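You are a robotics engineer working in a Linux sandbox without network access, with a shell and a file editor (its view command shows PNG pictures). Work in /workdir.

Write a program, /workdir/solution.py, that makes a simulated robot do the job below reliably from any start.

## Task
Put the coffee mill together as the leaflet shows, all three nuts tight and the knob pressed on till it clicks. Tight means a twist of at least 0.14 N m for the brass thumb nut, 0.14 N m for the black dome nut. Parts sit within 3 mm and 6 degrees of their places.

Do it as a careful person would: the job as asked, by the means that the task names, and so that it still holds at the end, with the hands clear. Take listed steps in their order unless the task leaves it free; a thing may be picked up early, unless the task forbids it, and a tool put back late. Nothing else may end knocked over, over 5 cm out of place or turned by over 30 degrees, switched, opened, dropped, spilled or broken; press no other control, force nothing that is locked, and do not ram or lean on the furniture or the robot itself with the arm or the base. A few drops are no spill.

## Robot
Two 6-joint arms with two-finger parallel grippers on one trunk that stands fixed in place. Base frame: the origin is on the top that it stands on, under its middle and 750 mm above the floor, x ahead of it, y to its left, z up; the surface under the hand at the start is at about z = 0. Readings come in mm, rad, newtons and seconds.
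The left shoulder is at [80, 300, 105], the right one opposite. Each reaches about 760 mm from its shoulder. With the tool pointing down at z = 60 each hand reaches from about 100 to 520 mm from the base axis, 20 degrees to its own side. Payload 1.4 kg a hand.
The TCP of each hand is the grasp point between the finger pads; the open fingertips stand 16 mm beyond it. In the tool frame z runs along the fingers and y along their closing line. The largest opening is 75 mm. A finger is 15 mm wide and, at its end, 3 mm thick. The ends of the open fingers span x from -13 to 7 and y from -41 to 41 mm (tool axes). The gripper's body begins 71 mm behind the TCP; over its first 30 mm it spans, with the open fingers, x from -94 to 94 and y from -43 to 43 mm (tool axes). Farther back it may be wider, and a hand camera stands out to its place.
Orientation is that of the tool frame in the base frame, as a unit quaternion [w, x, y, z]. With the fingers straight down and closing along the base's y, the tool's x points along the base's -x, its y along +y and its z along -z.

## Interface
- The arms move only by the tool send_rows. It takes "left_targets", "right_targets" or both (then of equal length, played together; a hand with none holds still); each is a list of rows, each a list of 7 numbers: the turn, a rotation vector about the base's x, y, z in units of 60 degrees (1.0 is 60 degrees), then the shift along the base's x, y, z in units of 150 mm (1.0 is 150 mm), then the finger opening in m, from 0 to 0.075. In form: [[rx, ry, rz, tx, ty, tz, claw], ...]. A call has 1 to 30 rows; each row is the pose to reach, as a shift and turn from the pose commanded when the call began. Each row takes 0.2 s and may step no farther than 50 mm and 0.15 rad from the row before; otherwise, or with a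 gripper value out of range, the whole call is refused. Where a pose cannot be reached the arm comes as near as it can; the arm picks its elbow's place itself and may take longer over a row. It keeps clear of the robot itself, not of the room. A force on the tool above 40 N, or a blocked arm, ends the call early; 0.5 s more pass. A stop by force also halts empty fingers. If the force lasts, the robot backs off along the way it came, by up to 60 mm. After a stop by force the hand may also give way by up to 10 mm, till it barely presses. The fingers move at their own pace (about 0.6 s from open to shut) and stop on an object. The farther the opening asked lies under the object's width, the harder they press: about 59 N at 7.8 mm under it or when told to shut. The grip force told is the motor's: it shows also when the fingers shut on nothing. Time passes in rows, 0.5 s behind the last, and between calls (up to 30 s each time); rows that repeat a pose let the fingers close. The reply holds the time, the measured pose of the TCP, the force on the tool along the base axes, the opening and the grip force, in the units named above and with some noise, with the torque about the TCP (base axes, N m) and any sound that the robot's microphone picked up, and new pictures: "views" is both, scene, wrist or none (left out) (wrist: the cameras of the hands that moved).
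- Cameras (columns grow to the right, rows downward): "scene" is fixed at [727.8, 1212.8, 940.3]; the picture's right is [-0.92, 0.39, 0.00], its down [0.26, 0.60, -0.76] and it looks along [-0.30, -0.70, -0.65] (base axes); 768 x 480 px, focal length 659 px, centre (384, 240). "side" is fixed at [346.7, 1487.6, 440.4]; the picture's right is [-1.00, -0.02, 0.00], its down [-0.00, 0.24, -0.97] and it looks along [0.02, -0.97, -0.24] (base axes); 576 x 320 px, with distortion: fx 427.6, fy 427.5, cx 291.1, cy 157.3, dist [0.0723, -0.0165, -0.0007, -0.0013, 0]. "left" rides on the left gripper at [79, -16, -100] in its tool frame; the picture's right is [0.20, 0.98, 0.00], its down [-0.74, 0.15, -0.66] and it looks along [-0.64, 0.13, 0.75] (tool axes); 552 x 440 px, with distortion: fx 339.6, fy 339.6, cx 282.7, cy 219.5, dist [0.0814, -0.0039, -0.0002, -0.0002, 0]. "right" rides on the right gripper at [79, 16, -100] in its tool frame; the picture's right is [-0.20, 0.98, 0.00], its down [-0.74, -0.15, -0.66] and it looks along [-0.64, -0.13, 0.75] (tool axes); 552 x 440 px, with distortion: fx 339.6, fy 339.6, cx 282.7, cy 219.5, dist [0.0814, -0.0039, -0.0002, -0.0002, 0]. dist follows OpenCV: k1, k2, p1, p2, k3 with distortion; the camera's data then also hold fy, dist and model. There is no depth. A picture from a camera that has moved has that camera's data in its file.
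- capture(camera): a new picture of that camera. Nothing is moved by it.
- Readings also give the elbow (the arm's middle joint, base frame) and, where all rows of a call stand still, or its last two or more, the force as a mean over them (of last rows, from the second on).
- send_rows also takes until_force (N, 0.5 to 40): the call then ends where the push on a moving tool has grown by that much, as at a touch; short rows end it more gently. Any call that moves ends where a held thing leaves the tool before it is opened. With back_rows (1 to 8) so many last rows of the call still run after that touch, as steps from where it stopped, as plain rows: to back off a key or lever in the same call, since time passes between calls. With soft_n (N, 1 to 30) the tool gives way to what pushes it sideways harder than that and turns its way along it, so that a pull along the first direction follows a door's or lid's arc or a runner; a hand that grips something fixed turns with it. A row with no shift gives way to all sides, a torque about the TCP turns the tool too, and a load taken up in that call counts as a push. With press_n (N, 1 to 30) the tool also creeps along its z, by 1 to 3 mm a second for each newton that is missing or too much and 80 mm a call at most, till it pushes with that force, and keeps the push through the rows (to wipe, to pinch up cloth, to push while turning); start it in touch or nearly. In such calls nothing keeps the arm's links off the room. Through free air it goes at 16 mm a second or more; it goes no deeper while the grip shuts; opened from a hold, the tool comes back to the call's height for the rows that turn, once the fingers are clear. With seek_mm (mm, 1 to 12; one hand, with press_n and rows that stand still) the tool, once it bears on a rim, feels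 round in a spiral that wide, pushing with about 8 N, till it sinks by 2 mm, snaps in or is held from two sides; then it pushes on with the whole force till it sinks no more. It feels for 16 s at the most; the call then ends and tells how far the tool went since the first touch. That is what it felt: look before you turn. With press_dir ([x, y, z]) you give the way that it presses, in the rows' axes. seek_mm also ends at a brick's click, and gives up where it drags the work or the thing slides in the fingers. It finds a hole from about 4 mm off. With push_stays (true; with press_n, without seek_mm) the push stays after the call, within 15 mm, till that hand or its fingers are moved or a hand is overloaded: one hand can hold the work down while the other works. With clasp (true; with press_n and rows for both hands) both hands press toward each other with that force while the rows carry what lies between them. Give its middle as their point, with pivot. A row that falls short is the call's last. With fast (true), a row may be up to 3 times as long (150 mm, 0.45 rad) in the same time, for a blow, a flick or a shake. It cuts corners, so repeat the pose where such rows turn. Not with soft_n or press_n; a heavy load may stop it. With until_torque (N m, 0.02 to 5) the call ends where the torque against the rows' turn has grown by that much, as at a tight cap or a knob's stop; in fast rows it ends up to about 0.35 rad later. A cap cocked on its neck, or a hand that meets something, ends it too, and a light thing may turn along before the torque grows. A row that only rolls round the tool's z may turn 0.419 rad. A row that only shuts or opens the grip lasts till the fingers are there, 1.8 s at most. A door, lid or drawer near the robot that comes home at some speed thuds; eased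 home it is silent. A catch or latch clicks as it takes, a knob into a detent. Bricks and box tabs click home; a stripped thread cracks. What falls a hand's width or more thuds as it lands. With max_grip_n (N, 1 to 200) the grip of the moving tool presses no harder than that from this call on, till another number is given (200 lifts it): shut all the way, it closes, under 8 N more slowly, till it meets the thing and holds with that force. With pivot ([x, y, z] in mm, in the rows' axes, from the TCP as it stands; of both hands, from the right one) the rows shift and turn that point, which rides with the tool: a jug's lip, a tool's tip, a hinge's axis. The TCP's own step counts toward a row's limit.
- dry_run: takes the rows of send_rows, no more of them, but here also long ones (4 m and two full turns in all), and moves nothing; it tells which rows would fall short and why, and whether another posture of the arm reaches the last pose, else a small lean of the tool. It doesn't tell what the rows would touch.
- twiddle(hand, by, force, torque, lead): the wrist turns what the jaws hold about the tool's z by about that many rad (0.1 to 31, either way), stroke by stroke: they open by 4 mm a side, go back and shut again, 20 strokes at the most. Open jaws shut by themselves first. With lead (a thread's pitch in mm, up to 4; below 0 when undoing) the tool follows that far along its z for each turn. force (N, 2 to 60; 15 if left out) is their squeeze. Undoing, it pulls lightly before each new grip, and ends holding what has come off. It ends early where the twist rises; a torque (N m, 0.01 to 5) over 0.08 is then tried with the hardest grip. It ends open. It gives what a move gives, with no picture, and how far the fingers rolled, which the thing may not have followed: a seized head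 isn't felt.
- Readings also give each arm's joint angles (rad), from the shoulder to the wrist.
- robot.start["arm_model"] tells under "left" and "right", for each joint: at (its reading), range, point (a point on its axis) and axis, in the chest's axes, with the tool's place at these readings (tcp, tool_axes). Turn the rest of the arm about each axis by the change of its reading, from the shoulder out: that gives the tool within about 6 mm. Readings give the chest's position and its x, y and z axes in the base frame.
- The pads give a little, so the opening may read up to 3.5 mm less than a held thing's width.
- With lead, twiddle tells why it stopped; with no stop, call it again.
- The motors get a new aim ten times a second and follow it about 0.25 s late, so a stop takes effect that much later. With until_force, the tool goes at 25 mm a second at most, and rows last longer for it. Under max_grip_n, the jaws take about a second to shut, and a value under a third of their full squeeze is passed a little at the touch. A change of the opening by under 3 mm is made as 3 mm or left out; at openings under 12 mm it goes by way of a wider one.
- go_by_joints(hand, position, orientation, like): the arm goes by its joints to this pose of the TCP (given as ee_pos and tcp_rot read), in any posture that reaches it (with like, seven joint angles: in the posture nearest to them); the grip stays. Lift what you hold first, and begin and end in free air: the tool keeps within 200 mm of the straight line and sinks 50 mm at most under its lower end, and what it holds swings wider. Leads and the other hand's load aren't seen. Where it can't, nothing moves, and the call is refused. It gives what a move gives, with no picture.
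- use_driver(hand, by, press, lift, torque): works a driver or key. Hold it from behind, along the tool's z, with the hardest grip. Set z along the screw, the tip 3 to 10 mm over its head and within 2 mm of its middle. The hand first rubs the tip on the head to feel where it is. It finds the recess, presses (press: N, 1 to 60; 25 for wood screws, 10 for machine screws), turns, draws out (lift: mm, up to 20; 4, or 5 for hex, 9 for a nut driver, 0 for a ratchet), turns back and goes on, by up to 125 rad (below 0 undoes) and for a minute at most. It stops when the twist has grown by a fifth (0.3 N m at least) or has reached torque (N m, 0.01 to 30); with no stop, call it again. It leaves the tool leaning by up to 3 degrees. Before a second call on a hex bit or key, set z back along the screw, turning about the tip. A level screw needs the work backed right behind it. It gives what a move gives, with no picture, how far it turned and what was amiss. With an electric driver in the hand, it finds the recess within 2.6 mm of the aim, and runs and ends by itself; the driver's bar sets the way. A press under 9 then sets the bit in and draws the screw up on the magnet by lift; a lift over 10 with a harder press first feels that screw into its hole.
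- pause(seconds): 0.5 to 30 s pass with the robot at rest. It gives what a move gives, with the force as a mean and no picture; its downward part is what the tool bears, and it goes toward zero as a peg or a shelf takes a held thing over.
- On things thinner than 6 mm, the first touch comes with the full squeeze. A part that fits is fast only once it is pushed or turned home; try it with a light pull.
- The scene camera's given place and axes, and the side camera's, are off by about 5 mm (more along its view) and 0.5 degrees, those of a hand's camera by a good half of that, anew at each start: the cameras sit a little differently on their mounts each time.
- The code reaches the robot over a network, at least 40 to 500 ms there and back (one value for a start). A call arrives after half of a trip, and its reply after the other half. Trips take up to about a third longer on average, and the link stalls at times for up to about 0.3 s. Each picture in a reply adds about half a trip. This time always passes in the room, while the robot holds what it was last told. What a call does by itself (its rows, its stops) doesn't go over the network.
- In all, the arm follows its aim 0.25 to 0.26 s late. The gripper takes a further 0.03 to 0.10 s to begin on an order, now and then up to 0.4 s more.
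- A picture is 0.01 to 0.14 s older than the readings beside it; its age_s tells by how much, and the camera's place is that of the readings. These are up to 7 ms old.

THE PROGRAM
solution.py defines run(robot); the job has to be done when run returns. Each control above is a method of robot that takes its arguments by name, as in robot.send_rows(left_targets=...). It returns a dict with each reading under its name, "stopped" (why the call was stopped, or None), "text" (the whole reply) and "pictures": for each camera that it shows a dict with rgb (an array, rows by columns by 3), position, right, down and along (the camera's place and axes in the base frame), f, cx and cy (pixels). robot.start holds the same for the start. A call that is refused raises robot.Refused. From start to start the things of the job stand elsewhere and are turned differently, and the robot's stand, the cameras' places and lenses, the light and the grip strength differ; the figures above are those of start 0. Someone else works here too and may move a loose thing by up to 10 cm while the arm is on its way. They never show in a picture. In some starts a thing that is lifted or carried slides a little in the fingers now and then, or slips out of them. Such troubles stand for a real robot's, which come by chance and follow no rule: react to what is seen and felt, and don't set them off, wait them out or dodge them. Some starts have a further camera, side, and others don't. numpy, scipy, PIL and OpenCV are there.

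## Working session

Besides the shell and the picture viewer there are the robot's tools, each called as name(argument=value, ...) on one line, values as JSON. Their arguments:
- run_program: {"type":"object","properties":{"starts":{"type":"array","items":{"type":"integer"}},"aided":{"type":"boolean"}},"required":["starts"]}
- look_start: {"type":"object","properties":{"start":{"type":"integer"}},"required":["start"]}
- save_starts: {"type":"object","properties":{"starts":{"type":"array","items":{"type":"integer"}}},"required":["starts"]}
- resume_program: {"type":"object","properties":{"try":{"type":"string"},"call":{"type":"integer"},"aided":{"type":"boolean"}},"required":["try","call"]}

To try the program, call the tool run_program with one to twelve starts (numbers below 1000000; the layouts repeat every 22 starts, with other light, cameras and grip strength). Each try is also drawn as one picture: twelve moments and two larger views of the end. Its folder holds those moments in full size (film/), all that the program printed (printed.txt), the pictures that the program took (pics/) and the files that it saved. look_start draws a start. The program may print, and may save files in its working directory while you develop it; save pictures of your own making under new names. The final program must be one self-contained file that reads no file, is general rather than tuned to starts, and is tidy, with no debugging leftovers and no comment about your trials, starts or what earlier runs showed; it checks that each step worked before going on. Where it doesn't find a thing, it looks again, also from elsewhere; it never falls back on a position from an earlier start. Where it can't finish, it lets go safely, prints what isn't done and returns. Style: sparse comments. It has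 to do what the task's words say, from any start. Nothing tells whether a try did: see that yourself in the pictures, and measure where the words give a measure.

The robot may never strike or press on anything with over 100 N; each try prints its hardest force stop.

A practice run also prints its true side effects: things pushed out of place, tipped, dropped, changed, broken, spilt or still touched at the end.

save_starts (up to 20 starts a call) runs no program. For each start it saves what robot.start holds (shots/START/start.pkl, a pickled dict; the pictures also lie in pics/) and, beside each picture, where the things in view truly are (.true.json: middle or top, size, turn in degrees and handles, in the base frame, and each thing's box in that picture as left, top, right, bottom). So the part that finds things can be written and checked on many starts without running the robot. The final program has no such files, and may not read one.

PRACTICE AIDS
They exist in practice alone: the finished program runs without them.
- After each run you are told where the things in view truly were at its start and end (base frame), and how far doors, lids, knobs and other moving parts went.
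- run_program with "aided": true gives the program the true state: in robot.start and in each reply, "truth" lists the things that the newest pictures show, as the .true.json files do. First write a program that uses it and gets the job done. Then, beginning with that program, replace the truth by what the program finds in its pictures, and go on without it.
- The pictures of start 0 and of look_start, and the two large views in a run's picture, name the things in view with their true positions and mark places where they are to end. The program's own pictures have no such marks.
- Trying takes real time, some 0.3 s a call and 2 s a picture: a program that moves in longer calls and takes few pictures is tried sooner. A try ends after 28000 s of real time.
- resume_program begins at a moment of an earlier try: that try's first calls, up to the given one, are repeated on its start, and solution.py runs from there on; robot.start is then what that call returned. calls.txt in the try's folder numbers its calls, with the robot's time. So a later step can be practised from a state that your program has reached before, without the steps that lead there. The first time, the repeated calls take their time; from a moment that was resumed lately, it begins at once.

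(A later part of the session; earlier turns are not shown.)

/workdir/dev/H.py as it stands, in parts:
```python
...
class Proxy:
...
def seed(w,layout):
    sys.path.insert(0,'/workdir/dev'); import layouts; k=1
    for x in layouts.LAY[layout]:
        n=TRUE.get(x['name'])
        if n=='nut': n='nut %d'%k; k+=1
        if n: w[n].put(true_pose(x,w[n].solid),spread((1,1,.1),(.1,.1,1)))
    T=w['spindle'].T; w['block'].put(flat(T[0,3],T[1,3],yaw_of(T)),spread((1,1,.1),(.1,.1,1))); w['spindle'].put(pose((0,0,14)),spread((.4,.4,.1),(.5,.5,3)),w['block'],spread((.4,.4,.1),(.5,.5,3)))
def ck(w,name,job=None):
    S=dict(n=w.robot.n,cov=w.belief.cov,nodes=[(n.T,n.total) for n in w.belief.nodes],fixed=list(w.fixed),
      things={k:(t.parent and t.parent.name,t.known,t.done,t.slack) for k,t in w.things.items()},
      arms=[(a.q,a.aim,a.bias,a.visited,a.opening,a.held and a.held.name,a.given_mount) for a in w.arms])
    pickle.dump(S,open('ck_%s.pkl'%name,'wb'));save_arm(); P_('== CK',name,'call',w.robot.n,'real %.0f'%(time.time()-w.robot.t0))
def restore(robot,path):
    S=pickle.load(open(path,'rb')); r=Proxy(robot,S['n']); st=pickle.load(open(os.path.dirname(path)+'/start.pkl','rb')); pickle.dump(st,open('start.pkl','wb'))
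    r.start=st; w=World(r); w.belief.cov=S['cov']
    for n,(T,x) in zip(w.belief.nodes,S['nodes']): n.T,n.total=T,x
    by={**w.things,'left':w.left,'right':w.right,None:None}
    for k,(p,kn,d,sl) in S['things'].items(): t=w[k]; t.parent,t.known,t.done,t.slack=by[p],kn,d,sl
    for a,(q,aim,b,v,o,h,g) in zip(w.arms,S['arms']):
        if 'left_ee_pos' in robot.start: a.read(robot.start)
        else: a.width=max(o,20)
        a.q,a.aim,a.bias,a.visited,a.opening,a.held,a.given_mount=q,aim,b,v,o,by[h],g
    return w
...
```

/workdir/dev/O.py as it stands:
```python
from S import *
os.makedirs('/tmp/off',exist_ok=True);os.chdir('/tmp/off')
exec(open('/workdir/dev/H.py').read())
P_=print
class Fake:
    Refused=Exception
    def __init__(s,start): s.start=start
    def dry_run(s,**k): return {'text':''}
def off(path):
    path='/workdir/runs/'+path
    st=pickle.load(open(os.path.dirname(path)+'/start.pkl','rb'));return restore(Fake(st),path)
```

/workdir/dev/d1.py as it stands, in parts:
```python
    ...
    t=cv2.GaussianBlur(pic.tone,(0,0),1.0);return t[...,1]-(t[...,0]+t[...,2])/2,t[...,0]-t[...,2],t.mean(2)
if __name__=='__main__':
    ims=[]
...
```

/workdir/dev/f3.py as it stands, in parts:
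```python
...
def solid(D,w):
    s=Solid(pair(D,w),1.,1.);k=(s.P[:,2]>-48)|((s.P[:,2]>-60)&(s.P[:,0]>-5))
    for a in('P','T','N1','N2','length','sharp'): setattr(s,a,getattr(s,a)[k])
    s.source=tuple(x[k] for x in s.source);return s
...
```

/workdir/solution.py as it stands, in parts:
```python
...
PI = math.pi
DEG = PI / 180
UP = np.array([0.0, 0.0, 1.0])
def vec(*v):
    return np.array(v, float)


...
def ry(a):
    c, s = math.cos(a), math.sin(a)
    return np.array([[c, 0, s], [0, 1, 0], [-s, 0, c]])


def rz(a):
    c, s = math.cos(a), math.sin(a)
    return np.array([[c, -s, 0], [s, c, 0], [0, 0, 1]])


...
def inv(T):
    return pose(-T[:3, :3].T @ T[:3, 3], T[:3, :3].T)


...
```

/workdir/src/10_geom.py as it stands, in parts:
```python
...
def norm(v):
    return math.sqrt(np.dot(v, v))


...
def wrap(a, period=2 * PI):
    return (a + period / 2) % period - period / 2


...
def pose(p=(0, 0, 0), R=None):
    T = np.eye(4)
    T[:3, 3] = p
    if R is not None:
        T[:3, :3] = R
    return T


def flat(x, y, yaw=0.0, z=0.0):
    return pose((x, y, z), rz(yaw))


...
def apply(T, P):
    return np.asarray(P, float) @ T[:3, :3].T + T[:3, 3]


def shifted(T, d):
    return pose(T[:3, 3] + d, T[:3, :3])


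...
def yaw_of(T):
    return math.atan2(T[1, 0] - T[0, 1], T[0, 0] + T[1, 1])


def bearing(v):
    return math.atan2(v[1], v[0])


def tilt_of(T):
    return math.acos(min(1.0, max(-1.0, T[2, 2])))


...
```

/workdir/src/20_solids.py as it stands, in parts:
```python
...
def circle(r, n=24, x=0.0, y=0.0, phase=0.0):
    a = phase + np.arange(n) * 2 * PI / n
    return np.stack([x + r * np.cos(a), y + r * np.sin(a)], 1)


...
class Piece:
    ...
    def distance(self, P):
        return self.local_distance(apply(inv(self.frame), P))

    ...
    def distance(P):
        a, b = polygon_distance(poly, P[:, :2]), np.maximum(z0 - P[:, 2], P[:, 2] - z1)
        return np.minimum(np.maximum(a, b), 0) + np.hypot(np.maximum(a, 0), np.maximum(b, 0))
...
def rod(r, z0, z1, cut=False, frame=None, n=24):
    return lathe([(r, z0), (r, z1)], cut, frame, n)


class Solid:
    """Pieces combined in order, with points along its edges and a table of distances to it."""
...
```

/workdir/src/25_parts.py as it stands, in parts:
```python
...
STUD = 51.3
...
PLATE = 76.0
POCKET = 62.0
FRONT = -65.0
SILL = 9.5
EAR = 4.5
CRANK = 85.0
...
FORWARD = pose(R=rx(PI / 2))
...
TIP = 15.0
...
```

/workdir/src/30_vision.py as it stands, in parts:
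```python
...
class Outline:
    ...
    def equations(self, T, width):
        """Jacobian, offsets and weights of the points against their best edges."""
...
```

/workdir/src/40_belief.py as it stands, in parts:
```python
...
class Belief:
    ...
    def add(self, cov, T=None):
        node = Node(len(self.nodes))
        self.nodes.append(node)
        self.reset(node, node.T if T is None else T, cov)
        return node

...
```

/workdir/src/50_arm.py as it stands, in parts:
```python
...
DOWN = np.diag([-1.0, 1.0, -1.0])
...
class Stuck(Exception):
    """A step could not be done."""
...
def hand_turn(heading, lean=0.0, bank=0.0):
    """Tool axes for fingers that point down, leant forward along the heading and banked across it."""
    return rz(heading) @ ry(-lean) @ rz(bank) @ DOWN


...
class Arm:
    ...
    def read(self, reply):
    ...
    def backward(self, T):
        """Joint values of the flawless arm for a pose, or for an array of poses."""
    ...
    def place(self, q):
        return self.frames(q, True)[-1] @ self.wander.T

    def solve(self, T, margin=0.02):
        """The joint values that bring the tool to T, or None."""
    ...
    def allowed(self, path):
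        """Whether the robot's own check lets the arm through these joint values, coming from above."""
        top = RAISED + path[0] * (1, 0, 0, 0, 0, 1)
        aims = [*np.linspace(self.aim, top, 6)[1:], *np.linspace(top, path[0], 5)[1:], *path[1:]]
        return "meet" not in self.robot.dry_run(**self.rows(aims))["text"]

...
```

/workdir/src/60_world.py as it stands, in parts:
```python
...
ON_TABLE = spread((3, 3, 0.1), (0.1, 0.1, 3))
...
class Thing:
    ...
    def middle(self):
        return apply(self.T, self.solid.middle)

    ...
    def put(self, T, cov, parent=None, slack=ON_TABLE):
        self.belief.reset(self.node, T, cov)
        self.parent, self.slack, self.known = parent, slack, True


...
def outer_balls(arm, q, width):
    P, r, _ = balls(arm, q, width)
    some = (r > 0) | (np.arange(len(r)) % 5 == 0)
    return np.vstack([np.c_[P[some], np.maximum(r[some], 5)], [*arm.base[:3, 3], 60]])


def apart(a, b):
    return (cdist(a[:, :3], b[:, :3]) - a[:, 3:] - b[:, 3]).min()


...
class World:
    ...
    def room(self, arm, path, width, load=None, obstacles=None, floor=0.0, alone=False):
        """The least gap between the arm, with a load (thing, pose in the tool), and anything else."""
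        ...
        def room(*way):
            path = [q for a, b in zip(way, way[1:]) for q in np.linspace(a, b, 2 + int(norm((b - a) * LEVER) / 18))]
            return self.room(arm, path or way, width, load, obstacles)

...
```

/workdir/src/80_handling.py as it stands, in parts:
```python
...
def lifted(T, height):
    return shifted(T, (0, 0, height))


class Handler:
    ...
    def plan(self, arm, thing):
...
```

```bash
cd /workdir && cat > src/75_planning.py <<'E'
# ---------------------------------------------------------------- where parts are held and where they belong

TURNS = np.arange(24) * PI / 12


class Hold:
    """Where an upright part is pinched: fingertips down to `level`, across `width`, first opened by `gap` more."""

    def __init__(self, level, width, headings=TURNS / DEG, at=(0, 0), gap=20.0, leans=range(-136, 137, 8)):
        self.level, self.width, self.at, self.opening = level, width, at, width + gap
        self.tools = [self.tool(heading * DEG, lean * DEG) for heading in headings for lean in leans]

    def tool(self, heading, lean):
        R = hand_turn(heading, lean)
        p = vec(*self.at, 0) - R @ (-1.5, 0, 11)
        p[2] = self.level - min(R[2] @ (x, 0, TIP) for x in (-5.4, 5.9))
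        return pose(p, R)


class Seat:
    """Where a part belongs on its parent. Along z of `frame` it is free above `clear`, may catch at the
    `gates` and comes to rest or is let go at `rest`."""

    def __init__(self, parent, place, gates, clear, play, rest=0.0, lean=46, frame=np.eye(4), spot=(0, 0)):
        self.parent, self.place, self.gates, self.clear, self.play = parent, place, gates, clear, play
        self.rest, self.lean, self.frame, self.spot = rest, lean * DEG, frame, spot
        self.level = frame[2, 2] < 0.5

    def way(self, home):
        poses = [home @ self.frame @ pose((*self.spot, h)) @ inv(self.frame) for h in (self.rest, self.clear + 8)]
        return poses + [lifted(poses[-1], RISE)] * int(self.level)


RISE = 45.0
ACROSS = [h + d for h in (0, 180) for d in (0, 15, -15, 30, -30)]
HOLDS = {
    "body": [Hold(53.8, 15, (90, 270), gap=6, leans=[22])],
    "drawer": [Hold(31, 7.9, (0, 180), (0, -3.95), 12)] + [Hold(22, 4.9, (90, 270), (x, 45)) for x in (-42, 42)],
    "ring": [Hold(13, 41.7)],
    "spindle": [Hold(50, 9.8)],
    "hopper": [Hold(36.5, 18.8, ACROSS, gap=16)],
    "nut": [Hold(4.5, 21.5, gap=16)],
    "lid": [Hold(7, 29.8)],
    "wheel": [Hold(1.5, 39)],
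    "crank": [Hold(1, 23.3, (0, 15, -15, 180, 165, 195), gap=16)],
    "dome": [Hold(2.5, 21.4)],
    "knob": [Hold(22, 28.6)],
}
SEATS = {
    "drawer": Seat("body", (0, FRONT, SILL), [107.4], 109, 1.5, 38, frame=pose((0, 107.35, 0)) @ FORWARD, spot=(0, 4.5)),
    "ring": Seat("body", (0, 0, POCKET), [14], 14, 1.0, 3),
    "spindle": Seat("body", (0, 0, POCKET), [8], 30, 0.6),
    "hopper": Seat("body", (0, 0, PLATE), [54.5, 41.9, 33.5, 17, 8], 91, 0.8),
    "nut 1": Seat("body", (STUD, STUD, PLATE + EAR), [12.5], 13, 0.8, 6.3),
    "nut 2": Seat("body", (-STUD, -STUD, PLATE + EAR), [12.5], 13, 0.8, 6.3),
    "lid": Seat("spindle", (0, 0, 60), [45, 32.4, 24], 45, 0.6),
    "wheel": Seat("spindle", (0, 0, 74), [31, 18.4, 10], 31, 0.8),
    "crank": Seat("spindle", (0, 0, 84), [21, 8.4], 21, 0.6),
    "dome": Seat("spindle", (0, 0, 91.4), [13.6], 14, 0.8, 6.7),
    "knob": Seat("crank", (CRANK, 0, 7.4), [15.8], 16, 0.6, 10, lean=33),
}
FOOT = (-70, -70), (70, 70)
LANE = (-52, -212), (52, -65)


class Move:
    """An arm, how it holds a thing (G: the tool in the thing's axes) and the pose that the thing is to get."""

    def __init__(self, arm, thing, hold, G, goal):
        self.arm, self.thing, self.hold, self.G, self.goal = arm, thing, hold, G, goal


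def filled(P):
    """Points all over the convex figure that the points P span on the table."""
    corners = P[ConvexHull(P[:, :2]).vertices, :2]
    rim = np.vstack([np.linspace(a, b, math.ceil(norm(b - a) / 10), endpoint=False)
                     for a, b in zip(corners, np.roll(corners, -1, 0))])
    rim = rim[np.unique(np.round(rim / 7), axis=0, return_index=True)[1]]
    return np.vstack([rim.mean(0) + (rim[::k] - rim.mean(0)) * s for k, s in ((1, 1), (2, 0.65), (4, 0.3))])


def corners_of(rectangle):
    return np.array([(x, y, 0) for x, _ in rectangle for _, y in rectangle], float)


def gaps(poses, rectangle, P):
    """For each pose, how far the points P stay outside a rectangle in its axes."""
    Q = (P - poses[:, None, :2, 3]) @ poses[:, :2, :2]
    return np.linalg.norm(np.maximum(np.maximum(rectangle[0] - Q, Q - rectangle[1]), 0), axis=2).min(1)


def longest_run(good):
    """Indices of the longest unbroken stretch of a ring of flags, counting down."""
    n = len(good)
    runs = ([*itertools.takewhile(lambda i: good[i], ((k - j) % n for j in range(n)))] for k in range(n))
    return max(runs, key=len)


class Planner:
    def __init__(self, world):
        self.world, self.site, self.table = world, None, None
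        self.holds = {kind: [hold for hold in holds for _ in hold.tools] for kind, holds in HOLDS.items()}
        self.tools = {kind: np.array([G for hold in holds for G in hold.tools]) for kind, holds in HOLDS.items()}
        self.feet = np.vstack([circle(r, 40, *a.base[:2, 3]) for a in world.arms for r in (100, 60)] + [circle(60, 30)])
        self.swing = Solid([rod(CRANK + 9, -13, 10), rod(CRANK + 4, 10, 24), rod(CRANK - 12, 10, 24, True)], 20, 3)

    def mark_table(self):
        """Take as table only what lies between the things that stand on it."""
        P = [self.outline(t) for t in self.world.things.values() if t.known]
        self.table = ConvexHull(np.vstack(P + [circle(40, 8, *a.base[:2, 3]) for a in self.world.arms] + [circle(40)]))

    def on_table(self, poses, rectangle):
        P = (poses[:, None, :2, :2] @ corners_of(rectangle)[:, :2, None])[..., 0] + poses[:, None, :2, 3]
        return np.all(P @ self.table.equations[:, :2].T + self.table.equations[:, 2] < 10, (1, 2))

    def outline(self, thing):
        return filled(apply(thing.T, thing.solid.hull))

    def home(self, name, site=None):
        """Where a part will be, with the body at its site and the crank as the leaflet has it."""
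        if name == "body":
            return self.site if site is None else site
        return self.home(SEATS[name].parent, site) @ pose(SEATS[name].place)

    def homes(self, thing):
        seat, turns = SEATS[thing.name], thing.solid.turns or 24
        parent = self.world[seat.parent]
        T = parent.T @ pose(seat.place) if parent.done else self.home(thing.name)
        turns = (4 if parent.done else 24) if thing.name == "crank" else turns
        return [T @ flat(0, 0, 2 * PI * k / turns) for k in range(turns)]

    # ------------------------------------------------------------ carrying a part

    def ease(self, arm, thing, ways, most=62 * DEG, grips=slice(None)):
        """The cost of each grip (columns) for taking a thing through each list of poses (rows)."""
        T = np.asarray(ways)[:, :, None] @ self.tools[thing.kind][grips]
        lean = np.arccos(np.clip(-T[..., 2, 2], -1, 1))
        fine = (lean < most) & (np.abs(T[..., 2, 1]) < 0.2) & (T[..., 2, :] @ (87, 0, -107, 1) > 21)
        cost = np.full(fine.shape, np.inf)
        cost[fine] = arm.strain(arm.backward(T[fine])) + 0.6 * lean[fine] ** 2
        return cost.max(1)

    def passage(self, arm, thing, way, grip, obstacles):
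        """Joint values for a grip along a list of poses, if the open hand has room there; else None."""
        G, opening = self.tools[thing.kind][grip], self.holds[thing.kind][grip].opening
        path = [arm.solve(T @ G, 0.03) for T in [way[0], lifted(way[0], 15), *way[1:]]]
        if any(q is None for q in path) or self.world.room(arm, path, opening, None, obstacles, -2, True) < 0.5:
            return None
        if thing.name != "body" and self.world.room(arm, path[:2], opening, None, [(thing.solid, way[0])], -2, True) < 0:
            return None
        return path

    def takes(self, arm, thing, skip=(), most=40):
        """The easiest grips by which an arm can take a thing where it lies: {grip: (cost, joint values)}."""
        way = [thing.T, lifted(thing.T, self.rise(thing))]
        cost, obstacles = self.ease(arm, thing, [way])[0], self.world.obstacles(skip=[thing, *skip])
        found = {}
        for grip in np.argsort(cost)[:np.isfinite(cost).sum()]:
            path = self.passage(arm, thing, way, grip, obstacles) if len(found) < most else None
            if path:
                found[grip] = cost[grip], path
        return found

    def rise(self, thing):
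        """How far a thing has to be lifted to come free."""
        seat = SEATS.get(thing.name)
        if seat and not seat.level and thing.parent is self.world[seat.parent]:
            return max(20.0, seat.clear + 8 - (thing.node.T[2, 3] - seat.place[2]))
        return RISE

    def choose(self, thing, goals, ways, extra, most):
        """The cheapest move that takes a thing through one of the ways."""
        options, obstacles = [], self.world.obstacles(skip=[thing])
        takes = {arm: self.takes(arm, thing, most=150) for arm in self.world.arms}
        for arm, found in takes.items():
            grips = list(found)
            cost = 2 * self.ease(arm, thing, ways, most, grips) + [found[g][0] for g in grips] + extra[:, None]
            order = np.argsort(cost, None)[:min(1500, np.isfinite(cost).sum())]
            options += [(cost[k, n], arm, k, grips[n]) for k, n in zip(*np.unravel_index(order, cost.shape))]
        barred = set()
        for _, arm, k, grip in sorted(options, key=lambda o: o[0]):
            G = self.tools[thing.kind][grip]
            key = arm, *np.round((ways[k][0] @ G)[:3].ravel() * 20)
            if key in barred or (arm, grip) in barred:
                continue
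            path = self.passage(arm, thing, ways[k], grip, obstacles)
            if path and not arm.allowed(takes[arm][grip][1][::-1]):
                barred.add((arm, grip))
            elif path and arm.allowed(path[::-1]):
                return Move(arm, thing, self.holds[thing.kind][grip], G, goals[k])
            else:
                barred.add(key)
        return None

    def to_seat(self, thing):
        seat, homes = SEATS[thing.name], self.homes(thing)
        extra = np.zeros(len(homes))
        if thing.name == "crank":
            toward = bearing(self.world.right.base[:3, 3] - homes[0][:3, 3])
            extra += [abs(wrap(yaw_of(T) - toward)) < 50 * DEG for T in homes]
        move = self.choose(thing, homes, np.array([seat.way(T) for T in homes]), extra, seat.lean)
        if move:
            move.goal = inv(self.world[seat.parent].T) @ move.goal
        return move

    def to_spot(self, thing, shun=None):
        """A move to a free spot of the table from which the thing is easier to fit."""
        world, seat = self.world, SEATS[thing.name]
        taken = [self.outline(t) for t in world.things.values() if t.known and t is not thing and not t.done]
        taken += [self.feet, filled(apply(self.site, corners_of(FOOT)))]
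        if not world["drawer"].done and thing.name != "drawer":
            taken.append(filled(apply(self.site, corners_of(LANE) * (0.8, 1, 1))))
        if shun:
            taken += [circle(r, 30, *shun.middle[:2]) for r in (40, 80)]
        attitudes = [np.eye(4)] * (thing.name != "spindle")
        if tilt_of(thing.T) > 20 * DEG:
            attitudes.append(shifted(thing.T, thing.middle * (-1, -1, 0)))
        gives = {arm: self.ease(arm, thing, [seat.way(T) for T in self.homes(thing)], seat.lean).min(0)
                 for arm in world.arms}
        upright = -self.tools[thing.kind][:, 2, 2]
        goals, extra = [], []
        for attitude in attitudes:
            shape = apply(attitude, thing.solid.hull)[:, :2]
            rectangle = shape.min(0), shape.max(0)
            spots = np.array([flat(x, y, yaw) for x in range(60, 520, 30) for y in range(-210, 720, 30) for yaw in TURNS])
            spots = spots[self.on_table(spots, rectangle)]
            gap = np.concatenate([gaps(s, rectangle, np.vstack(taken)) for s in np.array_split(spots, 12)])
            cost = (np.maximum(55 - gap, 0) / 30) ** 2 + np.linalg.norm(spots[:, :3, 3] - thing.middle, axis=1) / 1500
            ways = np.stack([spots @ attitude, lifted(spots @ attitude, RISE)], 1)[gap > 12]
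            stands = tilt_of(attitude) < 20 * DEG
            promise = np.full(len(ways), np.inf)
            for arm, give in gives.items():
                then = 2 * give if stands else np.minimum(2 * give, np.where(upright > 0.6, 8 - 4 * upright, np.inf))
                grips = np.argsort(then)[:min(120, np.isfinite(then).sum())]
                if len(grips) and len(ways):
                    promise = np.minimum(promise, (self.ease(arm, thing, ways, grips=grips) + then[grips]).min(1))
            cost = cost[gap > 12] + np.minimum(promise, 15)
            best = np.argsort(cost)[:1200]
            goals, extra = goals + list(ways[best, 0]), extra + list(cost[best])
        if not goals:
            return None
        ways = np.stack([goals, lifted(goals, RISE)], 1)
        return self.choose(thing, goals, ways, np.array(extra), 50 * DEG)

    def loose(self):
        return [t for t in self.world.things.values() if t.known and t.name in SEATS and not t.parent]

    def to_clear(self, thing):
        """A move that takes away a neighbour which keeps the hands from a thing."""
        near = [t for t in self.loose() if t is not thing and norm(t.middle - thing.middle) < 240]
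        near.sort(key=lambda t: norm(t.middle - thing.middle))
        for skip in [[t] for t in near] + [near[:n] for n in range(2, len(near) + 1)]:
            if any(self.takes(arm, thing, skip, 1) for arm in self.world.arms):
                for other in skip:
                    move = self.to_spot(other, thing)
                    if move:
                        return move
        return None

    # ------------------------------------------------------------ turning a nut

    def mill(self, site):
        """What stands in the way of the hands once the mill is built up at a site."""
        world = self.world
        return ([(world[n].solid, self.home(n, site)) for n in ("body", "drawer", "hopper", "lid")] +
                [(world[n].solid, world[n].T) for n in ("easel", "block") if world[n].known])

    def circles(self, arm, thing, axis, obstacles):
        """For some leans: the grip, and joint values at every turn about a nut where the open hand has room."""
        hold = HOLDS[thing.kind][0]
        for lean in (8, 16, 24, 32, 40):
            G, ring = lifted(hold.tool(0, lean * DEG), 2.5 * (thing.kind == "dome")), []
            for turn in np.arange(48) * PI / 24:
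                q = arm.solve(axis @ flat(0, 0, turn) @ G, 0.05)
                free = q is not None and self.world.room(arm, [q], hold.width + 12, None, obstacles, alone=True) > 2
                ring.append(q if free else None)
            yield G, ring

    def posts(self, arm, axis, obstacles, crank):
        """Tool poses (outside, inside the crank's circle) in which shut fingers bar the crank's way."""
        toward = bearing(arm.base[:3, 3] - axis[:3, 3])
        for side, lean in itertools.product(np.arange(-60, 61, 15) * DEG, (50 * DEG, 65 * DEG, 80 * DEG)):
            out, R = rz(toward + side)[:, 0], hand_turn(toward + side + PI, lean)
            poses = [pose(axis[:3, 3] + out * r - 24 * UP - R @ (5.9, 0, TIP), R) for r in (115, 70)]
            path = [arm.solve(T, 0.05) for T in poses]
            if crank is not None and abs(wrap(toward + side - crank)) < 25 * DEG or any(q is None for q in path):
                continue
            if self.world.room(arm, path, 0, None, obstacles, alone=True) > 8:
                yield poses, outer_balls(arm, path[1], 0), float(arm.strain(path[1]))

    def turning(self, thing, site, obstacles, crank=None):
        """How to turn a nut: (worth, arm, grip, stroke as (from, to), the other hand's post), or None."""
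        axis, options = self.home(thing.name, site), []
        for arm in self.world.arms:
            if options and max(o[0] for o in options) > 90 * DEG:
                break
            posts, extra = [(None, None, 0)], []
            if thing.name == "dome":
                posts = list(self.posts(self.world.other(arm), axis, obstacles, crank))
                extra = [(self.swing, self.home("crank", site))]
            for G, ring in self.circles(arm, thing, axis, obstacles + extra) if posts else ():
                hands = [q is not None and outer_balls(arm, q, 35) for q in ring]
                for post, shape, strain in posts:
                    run = longest_run([h is not False and (post is None or apart(h, shape) > 16) for h in hands])
                    span = (len(run) - 1) * PI / 24
                    if span > 45 * DEG:
                        worth = min(span, 170 * DEG) + 0.8 * (-G[2, 2] - 1) - 0.2 * strain
                        options.append((worth, arm, G, (run[0] * PI / 24, run[0] * PI / 24 - span), post))
        return max(options, key=lambda o: o[0], default=None)

    # ------------------------------------------------------------ the body's site

    def level_way(self, arm, body, G, goal, obstacles):
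        """Joint values that lift the body, carry it upright to a pose and hold it above that."""
        def polar(T):
            d = T[:3, 3] - arm.base[:3, 3]
            return vec(bearing(d), math.hypot(d[0], d[1]), wrap(yaw_of(T @ G @ pose(R=DOWN)) - bearing(d)))

        start, end, load = polar(body.T), polar(goal), (body, inv(G))
        n = 2 + int(np.abs((end - start) * (300, 1, 100)).max() / 15)
        for bulge, rise in itertools.product((0, 50, -50, 100, 160), (60, 75, 45, 90, 32)):
            path = []
            for t in np.linspace(0, 1, n):
                swing, far, turn = start + (end - start) * t + (0, bulge * math.sin(PI * t), 0)
                T = flat(*(arm.base[:2, 3] + far * rz(swing)[:2, 0]), swing + turn - yaw_of(G @ pose(R=DOWN)), rise)
                path.append(arm.solve(T @ G, 0.03))
            if all(q is not None for q in path) and self.world.room(arm, path, 15, load, obstacles, alone=True) > 14:
                return path
        return None

    def to_site(self, site, skip=()):
        """A move of the body to a site, with its way; or None."""
        body = self.world["body"]
        obstacles = self.world.obstacles(skip=[body, *skip])
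        for arm in self.world.arms:
            for grip in self.takes(arm, body, skip):
                G = self.tools["body"][grip]
                if self.passage(arm, body, [site, lifted(site, RISE)], grip, obstacles):
                    move = Move(arm, body, HOLDS["body"][0], G, site)
                    move.path = self.level_way(arm, body, G, site, obstacles)
                    if move.path:
                        return move
        return None

    def in_the_way(self, sites, moved):
        """For each loose part, at which of the sites it would have to be cleared away, and how near it is."""
        for thing in self.loose():
            foot, lane = (gaps(sites, rectangle, self.outline(thing)) for rectangle in (FOOT, LANE))
            yield thing, moved & (foot < 22) | (lane < 10) & (thing.name != "drawer"), foot

    def workable(self, site):
        """Whether the steps that need most room can be done at a site."""
        world, obstacles = self.world, self.mill(site)
        way = SEATS["drawer"].way(self.home("drawer", site))
        if not any(self.passage(arm, world["drawer"], way, grip, obstacles[:1] + obstacles[4:]) for arm in world.arms
                   for grip in np.flatnonzero(np.isfinite(self.ease(arm, world["drawer"], [way], 35 * DEG)[0]))):
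            return False
        plans = (self.turning(world[name], site, obstacles) for name in ("dome", "nut 1", "nut 2"))
        return all(plan and plan[0] > 65 * DEG for plan in plans)

    def choose_site(self):
        """Choose where the mill is built: both arms reach it there and the drawer has room to go in."""
        world, body, left = self.world, self.world["body"], self.world.left
        sites = np.array([flat(*body.T[:2, 3], yaw_of(body.T))] + [
            flat(*(left.base[:2, 3] + far * rz(swing * DEG)[:2, 0]), yaw)
            for far in range(240, 390, 20) for swing in range(-78, 19, 4) for yaw in TURNS])
        moved = np.arange(len(sites)) > 0
        cost = moved * 3 + np.linalg.norm(sites[:, :3, 3] - body.T[:3, 3], axis=1) / 400
        cost += (np.maximum(np.linalg.norm(sites[:, :3, 3] - world.right.base[:3, 3], axis=1) - 600, 0) / 90) ** 2
        cost += (np.maximum(275 - np.linalg.norm(sites[:, :2, 3] - left.base[:2, 3], axis=1), 0) / 35) ** 2
        fixed = np.vstack([self.feet] + [self.outline(world[n]) for n in ("easel", "block") if world[n].known])
        cost[(gaps(sites, LANE, fixed) < 10) | moved & ((gaps(sites, FOOT, fixed) < 22) | ~self.on_table(sites, FOOT))] = np.inf
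        for thing, blocks, gap in self.in_the_way(sites, moved):
            cost += np.where(blocks, 2 + (thing.solid.radius > 60), np.maximum(45 - gap, 0) / 45)
        sites, moved, cost = (a[np.isfinite(cost)] for a in (sites, moved, cost))
        for name, weight in (("drawer", 0.7), ("hopper", 0.3), ("knob", 0.7)):
            seat, thing = SEATS[name], world[name]
            ways = sites[:, None] @ np.array(seat.way(self.home(name, np.eye(4))))
            ease = np.minimum(*(self.ease(arm, thing, ways, min(seat.lean, 41 * DEG)) for arm in world.arms))
            cost += weight * ease.min(1)
        lifts = [self.ease(arm, body, np.stack([sites, lifted(sites, RISE)], 1)) +
                 self.ease(arm, body, [[body.T, lifted(body.T, 32)]]) for arm in world.arms]
        cost += np.where(moved, 0.3 * np.min(lifts, (0, 2)), 0)
        for _ in range(40):
            k = np.argmin(cost)
            if not np.isfinite(cost[k]):
                break
            blockers = [thing for thing, blocks, _ in self.in_the_way(sites[[k]], moved[[k]]) if blocks[0]]
            alike = (np.linalg.norm(sites[:, :3, 3] - sites[k, :3, 3], axis=1) < 30) & (sites[:, :3, 0] @ sites[k, :3, 0] > 0.9)
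            if (not moved[k] or self.to_site(sites[k], blockers)) and self.workable(sites[k]):
                self.site = sites[k]
                return bool(moved[k])
            cost[alike] += 1.5
            cost[k] = np.inf
        raise Stuck("there is no room to build the mill")


E
cat > dev/p1.py <<'E'
from O import *
def world(k):
    st=pickle.load(open('/workdir/shots/%d/start.pkl'%k,'rb'));w=World(Proxy(Fake(st)));seed(w,k)
    if not w['easel'].known: w['easel'].put(flat(561,344,-PI/2),ON_TABLE)
    for a in w.arms: a.q=a.aim=a.rest
    K=w['knob'];m=K.middle;R=rz(yaw_of(K.T) if 0 else np.random.default_rng(k).uniform(-3,3))@ry(80.4*DEG);T=pose(m-R@K.solid.middle,R);T[2,3]-=apply(T,K.solid.hull)[:,2].min();K.put(T,ON_TABLE)
    return w
def pol(w,T): d=T[:3,3]-w.left.base[:3,3];return '%d/%d/%d'%(math.hypot(*d[:2]),bearing(d)/DEG,yaw_of(T)/DEG)
if __name__=='__main__':
  for k in map(int,sys.argv[1:]):
    w=world(k);P=Planner(w);P.mark_table();t0=time.time();out=[]
    def shift(m): m.thing.put(m.goal,ON_TABLE);out.append('[%s %s>%s%s]'%(m.arm.name[0],m.thing.name,pol(w,m.goal),'L'*(tilt_of(m.goal)>.3)))
    try:
        was=pol(w,w['body'].T);mv=P.choose_site();out.append('site %s>%s t%.0f'%(was,pol(w,P.site) if mv else '',time.time()-t0))
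        for t,b,_ in list(P.in_the_way(P.site[None],np.array([mv]))):
            if b[0]:
                m=P.to_spot(t)
                if m: shift(m)
                else: out.append('NOCLEAR '+t.name)
        if mv:
            m=P.to_site(P.site)
            if not m: out.append('NOWAY')
            w['body'].put(P.site,ON_TABLE)
        w['body'].done=True
        for n in SEATS:
            t=w[n]
            if not t.known: continue
            for i in range(4):
                m=P.to_seat(t)
                if m: break
                r=P.to_spot(t) or P.to_clear(t)
                if not r: break
                shift(r)
            if m: out.append('%s:%s%d'%(n[:2],m.arm.name[0],math.acos(-m.G[2,2])/DEG))
            else: out.append('FAIL '+n)
            t.put(m.goal if m and n!='crank' else pose(SEATS[n].place) if n!='spindle' else pose(SEATS[n].place),ON_TABLE,w[SEATS[n].parent]);t.done=True
            if n=='spindle': t.node.T=pose(SEATS[n].place)
            if t.kind in('nut','dome'): p=P.turning(t,P.site,P.mill(P.site)+[(x.solid,x.T) for x in P.loose()]);out.append('(%s%d)'%(p[1].name[0],(p[3][0]-p[3][1])/DEG) if p else 'NOTURN')
    except Stuck as e: out.append(str(e))
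    print(k,*out,'t%.0f'%(time.time()-t0),flush=True)
E
python - <<'E'
s=open('/workdir/src/80_handling.py').read(); open('/workdir/src/80_handling.py','w').write('')
s=open('/workdir/dev/H.py').read().replace(",a.given_mount)",",(a.held_width,a.load))").replace("a.q,a.aim,a.bias,a.visited,a.opening,a.held,a.given_mount=","a.q,a.aim,a.bias,a.visited,a.opening,a.held,(a.held_width,a.load)=");open('/workdir/dev/H.py','w').write(s)
E
cd dev && export OMP_NUM_THREADS=1 OPENBLAS_NUM_THREADS=1 && (timeout 550 python p1.py 0 1 2 3 > /tmp/a.txt 2>&1 & timeout 550 python p1.py 4 5 6 7 > /tmp/b.txt 2>&1; wait; cat /tmp/a.txt /tmp/b.txt)
```

```text
0 there is no room to build the mill t22
1 there is no room to build the mill t25
2 there is no room to build the mill t23
3 there is no room to build the mill t24
4 there is no room to build the mill t2
5 there is no room to build the mill t21
6 there is no room to build the mill t2
7 there is no room to build the mill t22
```

```bash
cd /workdir/dev && cat > /tmp/t.py <<'E'
import sys;sys.path.insert(0,'/workdir/dev')
from p1 import *
w=world(2);P=Planner(w);P.mark_table();site=w['body'].T;P.site=site;ob=P.mill(site)
way=SEATS['drawer'].way(P.home('drawer',site));D=w['drawer']
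for arm in w.arms:
  for g in np.flatnonzero(np.isfinite(P.ease(arm,D,[way],35*DEG)[0]))[:8]:
    G=P.tools['drawer'][g];op=P.holds['drawer'][g].opening;path=[arm.solve(T@G) for T in way]
    print(arm.name,g,G[2,2],[round(w.room(arm,[q],op,None,ob[:1]+ob[4:],-2,True),1) for q in path],w.room(arm,path[:1],op,None,[(D.solid,way[0])],-2,True))
for n in ('dome','nut 1','nut 2'):
    t=time.time();p=P.turning(w[n],site,ob);print(n,p and (p[0],p[1].name,p[2][2,2],np.array(p[3])/DEG,p[4] and p[4][1][:3]),time.time()-t)
E
python /tmp/t.py
```

```text
left 16 -0.9902680687415704 [np.float64(13.8), np.float64(32.6), np.float64(84.4)] 0.613728940486908
left 17 -1.0 [np.float64(15.8), np.float64(31.6), np.float64(92.3)] 1.600000023841858
left 18 -0.9902680687415704 [np.float64(15.8), np.float64(31.9), np.float64(92.3)] 0.4410790801048279
left 19 -0.9612616959383189 [np.float64(15.6), np.float64(32.3), np.float64(92.3)] 0.788631021976471
left 20 -0.9135454576426009 [np.float64(14.6), np.float64(32.8), np.float64(92.3)] 0.4605790674686432
left 21 -0.848048096156426 [np.float64(13.6), np.float64(33.4), np.float64(85.8)] 0.41157659888267517
left 83 -0.848048096156426 [np.float64(-17.8), np.float64(-17.8), np.float64(9.3)] 0.7547805905342102
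left 84 -0.9135454576426009 [np.float64(-8.6), np.float64(-11.3), np.float64(17.8)] 0.5015639066696167
right 13 -0.848048096156426 [np.float64(9.0), np.float64(36.0), np.float64(62.0)] 0.4812907576560974
right 91 -0.848048096156426 [np.float64(-8.0), np.float64(16.8), np.float64(59.2)] 0.4181210398674011
right 160 -0.9135454576426009 [np.float64(-7.9), np.float64(38.3), np.float64(55.5)] 0.5277420878410339
right 161 -0.848048096156426 [np.float64(-7.9), np.float64(38.3), np.float64(59.2)] 0.4181210398674011
dome None 1.3513989448547363
nut 1 (np.float64(1.563010781788153), 'left', np.float64(-0.9902680687415704), array([90.,  0.]), None) 0.33881497383117676
nut 2 (np.float64(2.7582317427157843), 'left', np.float64(-0.848048096156426), array([120., -45.]), None) 0.3331489562988281
```

```bash
cd /workdir/dev && cat > /tmp/t.py <<'E'
import sys;sys.path.insert(0,'/workdir/dev')
from p1 import *
w=world(2);P=Planner(w);P.mark_table();site=w['body'].T;P.site=site;ob=P.mill(site);axis=P.home('dome')
print(axis[:3,3],len(list(P.posts(w.right,axis,ob,None))))
for ex in ([],[(P.swing,P.home('crank'))]):
  for G,ring in P.circles(w.left,w['dome'],axis,ob+ex): print(''.join('.x'[q is not None] for q in ring))
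print(P.swing.distance(np.array([[0,0,14.],[0,0,12],[20,0,20],[0,0,16]])))
E
python /tmp/t.py
```

```text
[386.4  227.33 153.4 ] 18
xxxxxxxxxxxx.................................xxx
xxxxxxxxxxxxxx.............................xxxxx
xxxxxxxxxxxxxxx...........................xxxxxx
xxxxxxxxxxxxxxx...........................xxxxxx
xxxxxxxxxxxxxxx...........................xxxxxx
................................................
................................................
................................................
................................................
................................................
[4. 2. 4. 6.]
```

```bash
cd /workdir && python - <<'E'
def sub(f,a,b):
    s=open(f).read(); assert s.count(a)==1,(f,a,s.count(a)); open(f,'w').write(s.replace(a,b))
f='src/75_planning.py'
sub(f,"Solid([rod(CRANK + 9, -13, 10), rod(CRANK + 4, 10, 24), rod(CRANK - 12, 10, 24, True)], 20, 3)","Solid([rod(CRANK + 9, -13, 24), rod(CRANK - 6, 7.5, 30, True)], 20, 2)")
sub(f,"""        return ([(world[n].solid, self.home(n, site)) for n in ("body", "drawer", "hopper", "lid")] +
                [(world[n].solid, world[n].T) for n in ("easel", "block") if world[n].known])""","""        return ([(world[n].solid, self.home(n, site)) for n in names] +
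                [(world[n].solid, world[n].T) for n in ("easel", "block") if world[n].known])""")
sub(f,"def mill(self, site):",'def mill(self, site, names=("body", "drawer", "spindle", "hopper")):')
sub(f,"""        world, obstacles = self.world, self.mill(site)
""","""        world, obstacles = self.world, self.mill(site, ["body"])
""")
sub(f,"obstacles[:1] + obstacles[4:])","obstacles)")
sub(f,"self.turning(world[name], site, obstacles) for","self.turning(world[name], site, self.mill(site)) for")
sub(f,"[(thing.solid, way[0])], -2, True) < 0:","[(thing.solid, way[0])], -2, True) < -0.5:")
E
cd dev && export OMP_NUM_THREADS=1 OPENBLAS_NUM_THREADS=1 && (timeout 570 python p1.py 0 1 2 3 4 5 6 7 8 9 10 > /tmp/a.txt 2>&1 & timeout 570 python p1.py 11 12 13 14 15 16 17 18 19 20 21 > /tmp/b.txt 2>&1; wait; cat /tmp/a.txt /tmp/b.txt)
```

```text
0 site 405/-14/-42> t8 [l crank>284/-71/119] dr:l7 ri:l24 sp:l24 ho:l32 [l nut 1>510/28/-45] nu:l24 (l97) nu:l24 (l180) li:l24 wh:l24 cr:l24 do:l24 (l127) [l knob>176/-6/77L] [l knob>371/14/14] kn:l32 t25
1 site 225/35/-3>280/1/180 t7 dr:l7 ri:l7 sp:l7 ho:l24 nu:l15 (l142) nu:l15 (l187) li:l24 wh:l15 cr:l15 do:l24 (l142) [l knob>172/52/139L] [l knob>349/59/59] kn:l24 t20
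2 site 334/-12/-42>360/-14/-150 t6 dr:l7 ri:l7 sp:l15 FAIL hopper nu:l15 (l142) [l nut 2>465/14/-165] nu:l15 (l142) li:l24 wh:l24 cr:l24 do:l40 (l127) [l knob>193/14/-111L] [l knob>193/14/-111L] [l knob>193/14/-111L] [l knob>193/14/-111L] FAIL knob t29
3 site 230/15/-11>260/6/-150 t7 dr:l0 ri:l7 sp:l15 ho:l24 nu:l7 (l127) nu:l7 (l165) li:l15 wh:l15 cr:l15 do:l24 (l142) [l knob>300/36/-59] kn:l24 t20
4 there is no room to build the mill t2
5 site 363/-23/-143> t6 [l hopper>429/12/180] dr:l0 ri:l24 sp:l15 ho:l32 nu:l15 (l157) nu:l32 (l127) li:l24 wh:l24 cr:l15 do:r40 (l135) FAIL knob t18
6 there is no room to build the mill t1
7 site 239/10/75>260/-6/165 t5 dr:l7 ri:l7 sp:l15 ho:l24 nu:l15 (l150) nu:l7 (l187) li:l24 wh:l15 cr:l15 do:l15 (l142) [l knob>185/77/-1L] [l knob>371/75/75] kn:l32 t17
8 site 173/25/149>300/-45/135 t6 dr:l7 ri:l7 sp:l15 [l hopper>524/30/59] ho:l24 [l nut 1>450/0/180] nu:l15 (l142) nu:l15 (l180) li:r24 wh:l40 cr:l15 do:l15 (l150) [l knob>171/37/-44L] [l knob>349/30/29] kn:l24 t21
9 site 360/-50/57>360/-50/-15 t6 [l drawer>335/10/105] dr:l24 ri:l7 sp:l15 ho:l32 FAIL nut 1 (l150) nu:l24 (l127) li:l24 wh:l24 cr:l15 do:l32 (l142) kn:l32 t17
10 site 376/-30/-130> t6 [l crank>421/4/-150] dr:l7 ri:l15 sp:l15 ho:l32 nu:l15 (l172) [l nut 2>465/14/90] nu:l15 (l135) li:l24 wh:r40 cr:l24 do:r40 (l135) kn:l32 t17
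11 site 196/32/158>280/-70/29 t7 [r lid>466/-45/45] [l drawer>342/52/135] [l drawer>318/48/135] [l drawer>296/45/135] [l drawer>276/40/135] FAIL drawer ri:l7 sp:l15 ho:l32 nu:l15 (l150) nu:l15 (l97) li:r24 wh:l15 cr:l15 do:l15 (l119) kn:l32 t26
12 site 231/37/-119> t6 dr:l15 ri:l7 sp:l15 ho:l24 nu:l7 (l127) nu:l32 (l165) li:l24 wh:l15 cr:l15 do:l15 (l135) FAIL knob t16
13 site 328/-24/138>320/-26/119 t7 dr:l15 ri:l7 sp:l15 FAIL hopper nu:l15 (l187) nu:l15 (l210) li:l24 wh:l15 cr:l15 do:l24 (l127) kn:l32 t17
14 site 285/34/84>340/-38/59 t6 [r lid>512/-69/119] [l drawer>276/77/165] [l drawer>276/77/180] [l drawer>276/77/180] [l drawer>276/77/180] FAIL drawer ri:l7 sp:l15 ho:l32 nu:l15 (l157) nu:l15 (l187) li:l24 wh:l24 cr:l24 do:l15 (l150) [l knob>178/39/158L] kn:l32 t27
15 site 307/-67/-41>340/-58/-120 t6 dr:l15 ri:r7 sp:l24 ho:l40 nu:l15 (l202) nu:l7 (l180) li:r24 wh:r24 cr:l24 do:r24 (l142) kn:l32 t14
16 site 353/-24/3>360/-22/105 t7 dr:l24 ri:l7 sp:l15 ho:l24 nu:l7 (l187) nu:l40 (l202) li:l24 wh:l24 cr:l24 do:l24 (l127) [l knob>178/15/-66L] [l knob>178/15/-66L] [l knob>178/15/-66L] [l knob>178/15/-66L] FAIL knob t23
17 there is no room to build the mill t2
18 site 234/72/-161>380/-62/29 t5 [l drawer>371/75/-150] [l drawer>342/74/165] [l drawer>313/73/165] [l drawer>284/71/165] FAIL drawer ri:l7 sp:l15 [l hopper>394/81/-90] ho:l40 nu:l15 (l150) nu:l15 (l165) li:l24 wh:r24 cr:l24 do:l24 (l142) FAIL knob t18
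19 site 303/-9/-149> t5 dr:l0 ri:l7 sp:l15 [l hopper>417/21/45] ho:l24 nu:l24 (l135) nu:l15 (l150) li:l24 wh:l15 [l crank>256/20/-150] cr:l15 do:l15 (l127) FAIL knob t15
20 site 270/20/-85>380/-34/-59 t6 dr:l7 ri:l7 sp:l15 ho:l32 nu:l40 (l135) nu:l7 (l180) li:l24 wh:l24 cr:l24 kn:l32 t12
21 site 346/-14/124> t6 [l nut 1>276/12/-135] dr:l24 ri:l7 sp:l15 [l hopper>457/31/45] ho:l24 nu:l7 (l195) nu:l40 (l210) li:l24 wh:l24 cr:l15 do:l15 (l127) FAIL knob t17
```

```bash
cd /workdir/dev && cat > /tmp/t.py <<'E'
import sys;sys.path.insert(0,'/workdir/dev')
from p1 import *
for k in (11,14):
  w=world(k);P=Planner(w);P.mark_table();P.choose_site();w['body'].put(P.site,ON_TABLE);w['body'].done=True;D=w['drawer'];seat=SEATS['drawer']
  print(pol(w,P.site),pol(w,D.T))
  for arm in w.arms:
    g=P.ease(arm,D,[seat.way(T) for T in P.homes(D)],seat.lean)[0];print(arm.name,[(int(i),round(g[i],1),bool(P.passage(arm,D,seat.way(P.homes(D)[0]),i,P.mill(P.site,['body'])))) for i in np.flatnonzero(np.isfinite(g))])
    print(' takes',[int(i) for i in P.takes(arm,D)])
print(w.left.lo,w.left.hi)
E
python /tmp/t.py
```

```text
280/-70/29 385/47/89
left [(123, np.float64(0.2), False), (124, np.float64(0.1), False), (125, np.float64(0.2), False), (126, np.float64(0.3), False), (127, np.float64(0.4), False), (193, np.float64(0.2), False), (194, np.float64(0.1), False), (195, np.float64(0.2), False), (196, np.float64(0.2), False), (197, np.float64(0.4), False)]
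 takes [122, 123, 18, 19, 124, 121, 193, 17, 20, 192, 194, 125, 21, 195, 126, 120, 191, 196, 22, 127, 197, 23, 155, 154, 128, 198, 24, 153, 156, 152, 83, 129, 84, 82, 199]
right [(16, np.float64(0.3), True), (17, np.float64(0.1), True), (18, np.float64(0.1), True), (19, np.float64(0.2), True), (20, np.float64(0.2), True), (21, np.float64(0.3), True), (22, np.float64(0.5), True), (83, np.float64(1.0), False), (84, np.float64(0.5), False), (85, np.float64(0.4), False), (86, np.float64(0.3), False), (87, np.float64(0.3), False), (88, np.float64(0.3), False), (89, np.float64(0.4), False), (90, np.float64(0.5), False), (91, np.float64(0.7), False), (92, np.float64(1.0), False), (117, np.float64(1.2), False), (118, np.float64(1.1), False), (119, np.float64(1.1), False), (120, np.float64(1.6), False), (154, np.float64(0.7), False), (155, np.float64(0.4), False), (156, np.float64(0.3), False), (157, np.float64(0.3), False), (158, np.float64(0.3), False), (159, np.float64(0.4), False), (160, np.float64(0.6), False), (161, np.float64(0.7), False), (162, np.float64(1.0), False), (187, np.float64(1.2), False), (188, np.float64(1.0), False), (189, np.float64(0.9), False), (190, np.float64(0.9), False), (191, np.float64(1.0), False)]
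 takes []
340/-38/59 210/66/87
left [(124, np.float64(0.2), False), (125, np.float64(0.2), False), (126, np.float64(0.2), False), (127, np.float64(0.4), False), (194, np.float64(0.2), False), (195, np.float64(0.2), False), (196, np.float64(0.2), False), (197, np.float64(0.3), False)]
 takes [18, 17, 19, 16, 20, 121, 122, 15, 191, 120, 21, 192, 190, 123, 193, 119, 156, 86, 85, 157, 155, 189, 87, 84, 22, 194, 154, 158, 124, 118, 88, 83, 188, 153, 159, 195, 82, 125, 23, 89]
right [(20, np.float64(0.3), True), (21, np.float64(0.3), True), (22, np.float64(0.4), True), (82, np.float64(1.1), False), (83, np.float64(0.9), False), (84, np.float64(0.8), False), (85, np.float64(0.7), False), (86, np.float64(0.8), False), (87, np.float64(1.3), False), (124, np.float64(0.7), False), (125, np.float64(0.6), False), (126, np.float64(0.8), False), (127, np.float64(1.0), False)]
 takes []
[-3.02 -1.54  0.03 -1.54 -1.54 -2.06] [2.58 2.06 3.05 1.54 1.54 2.06]
```

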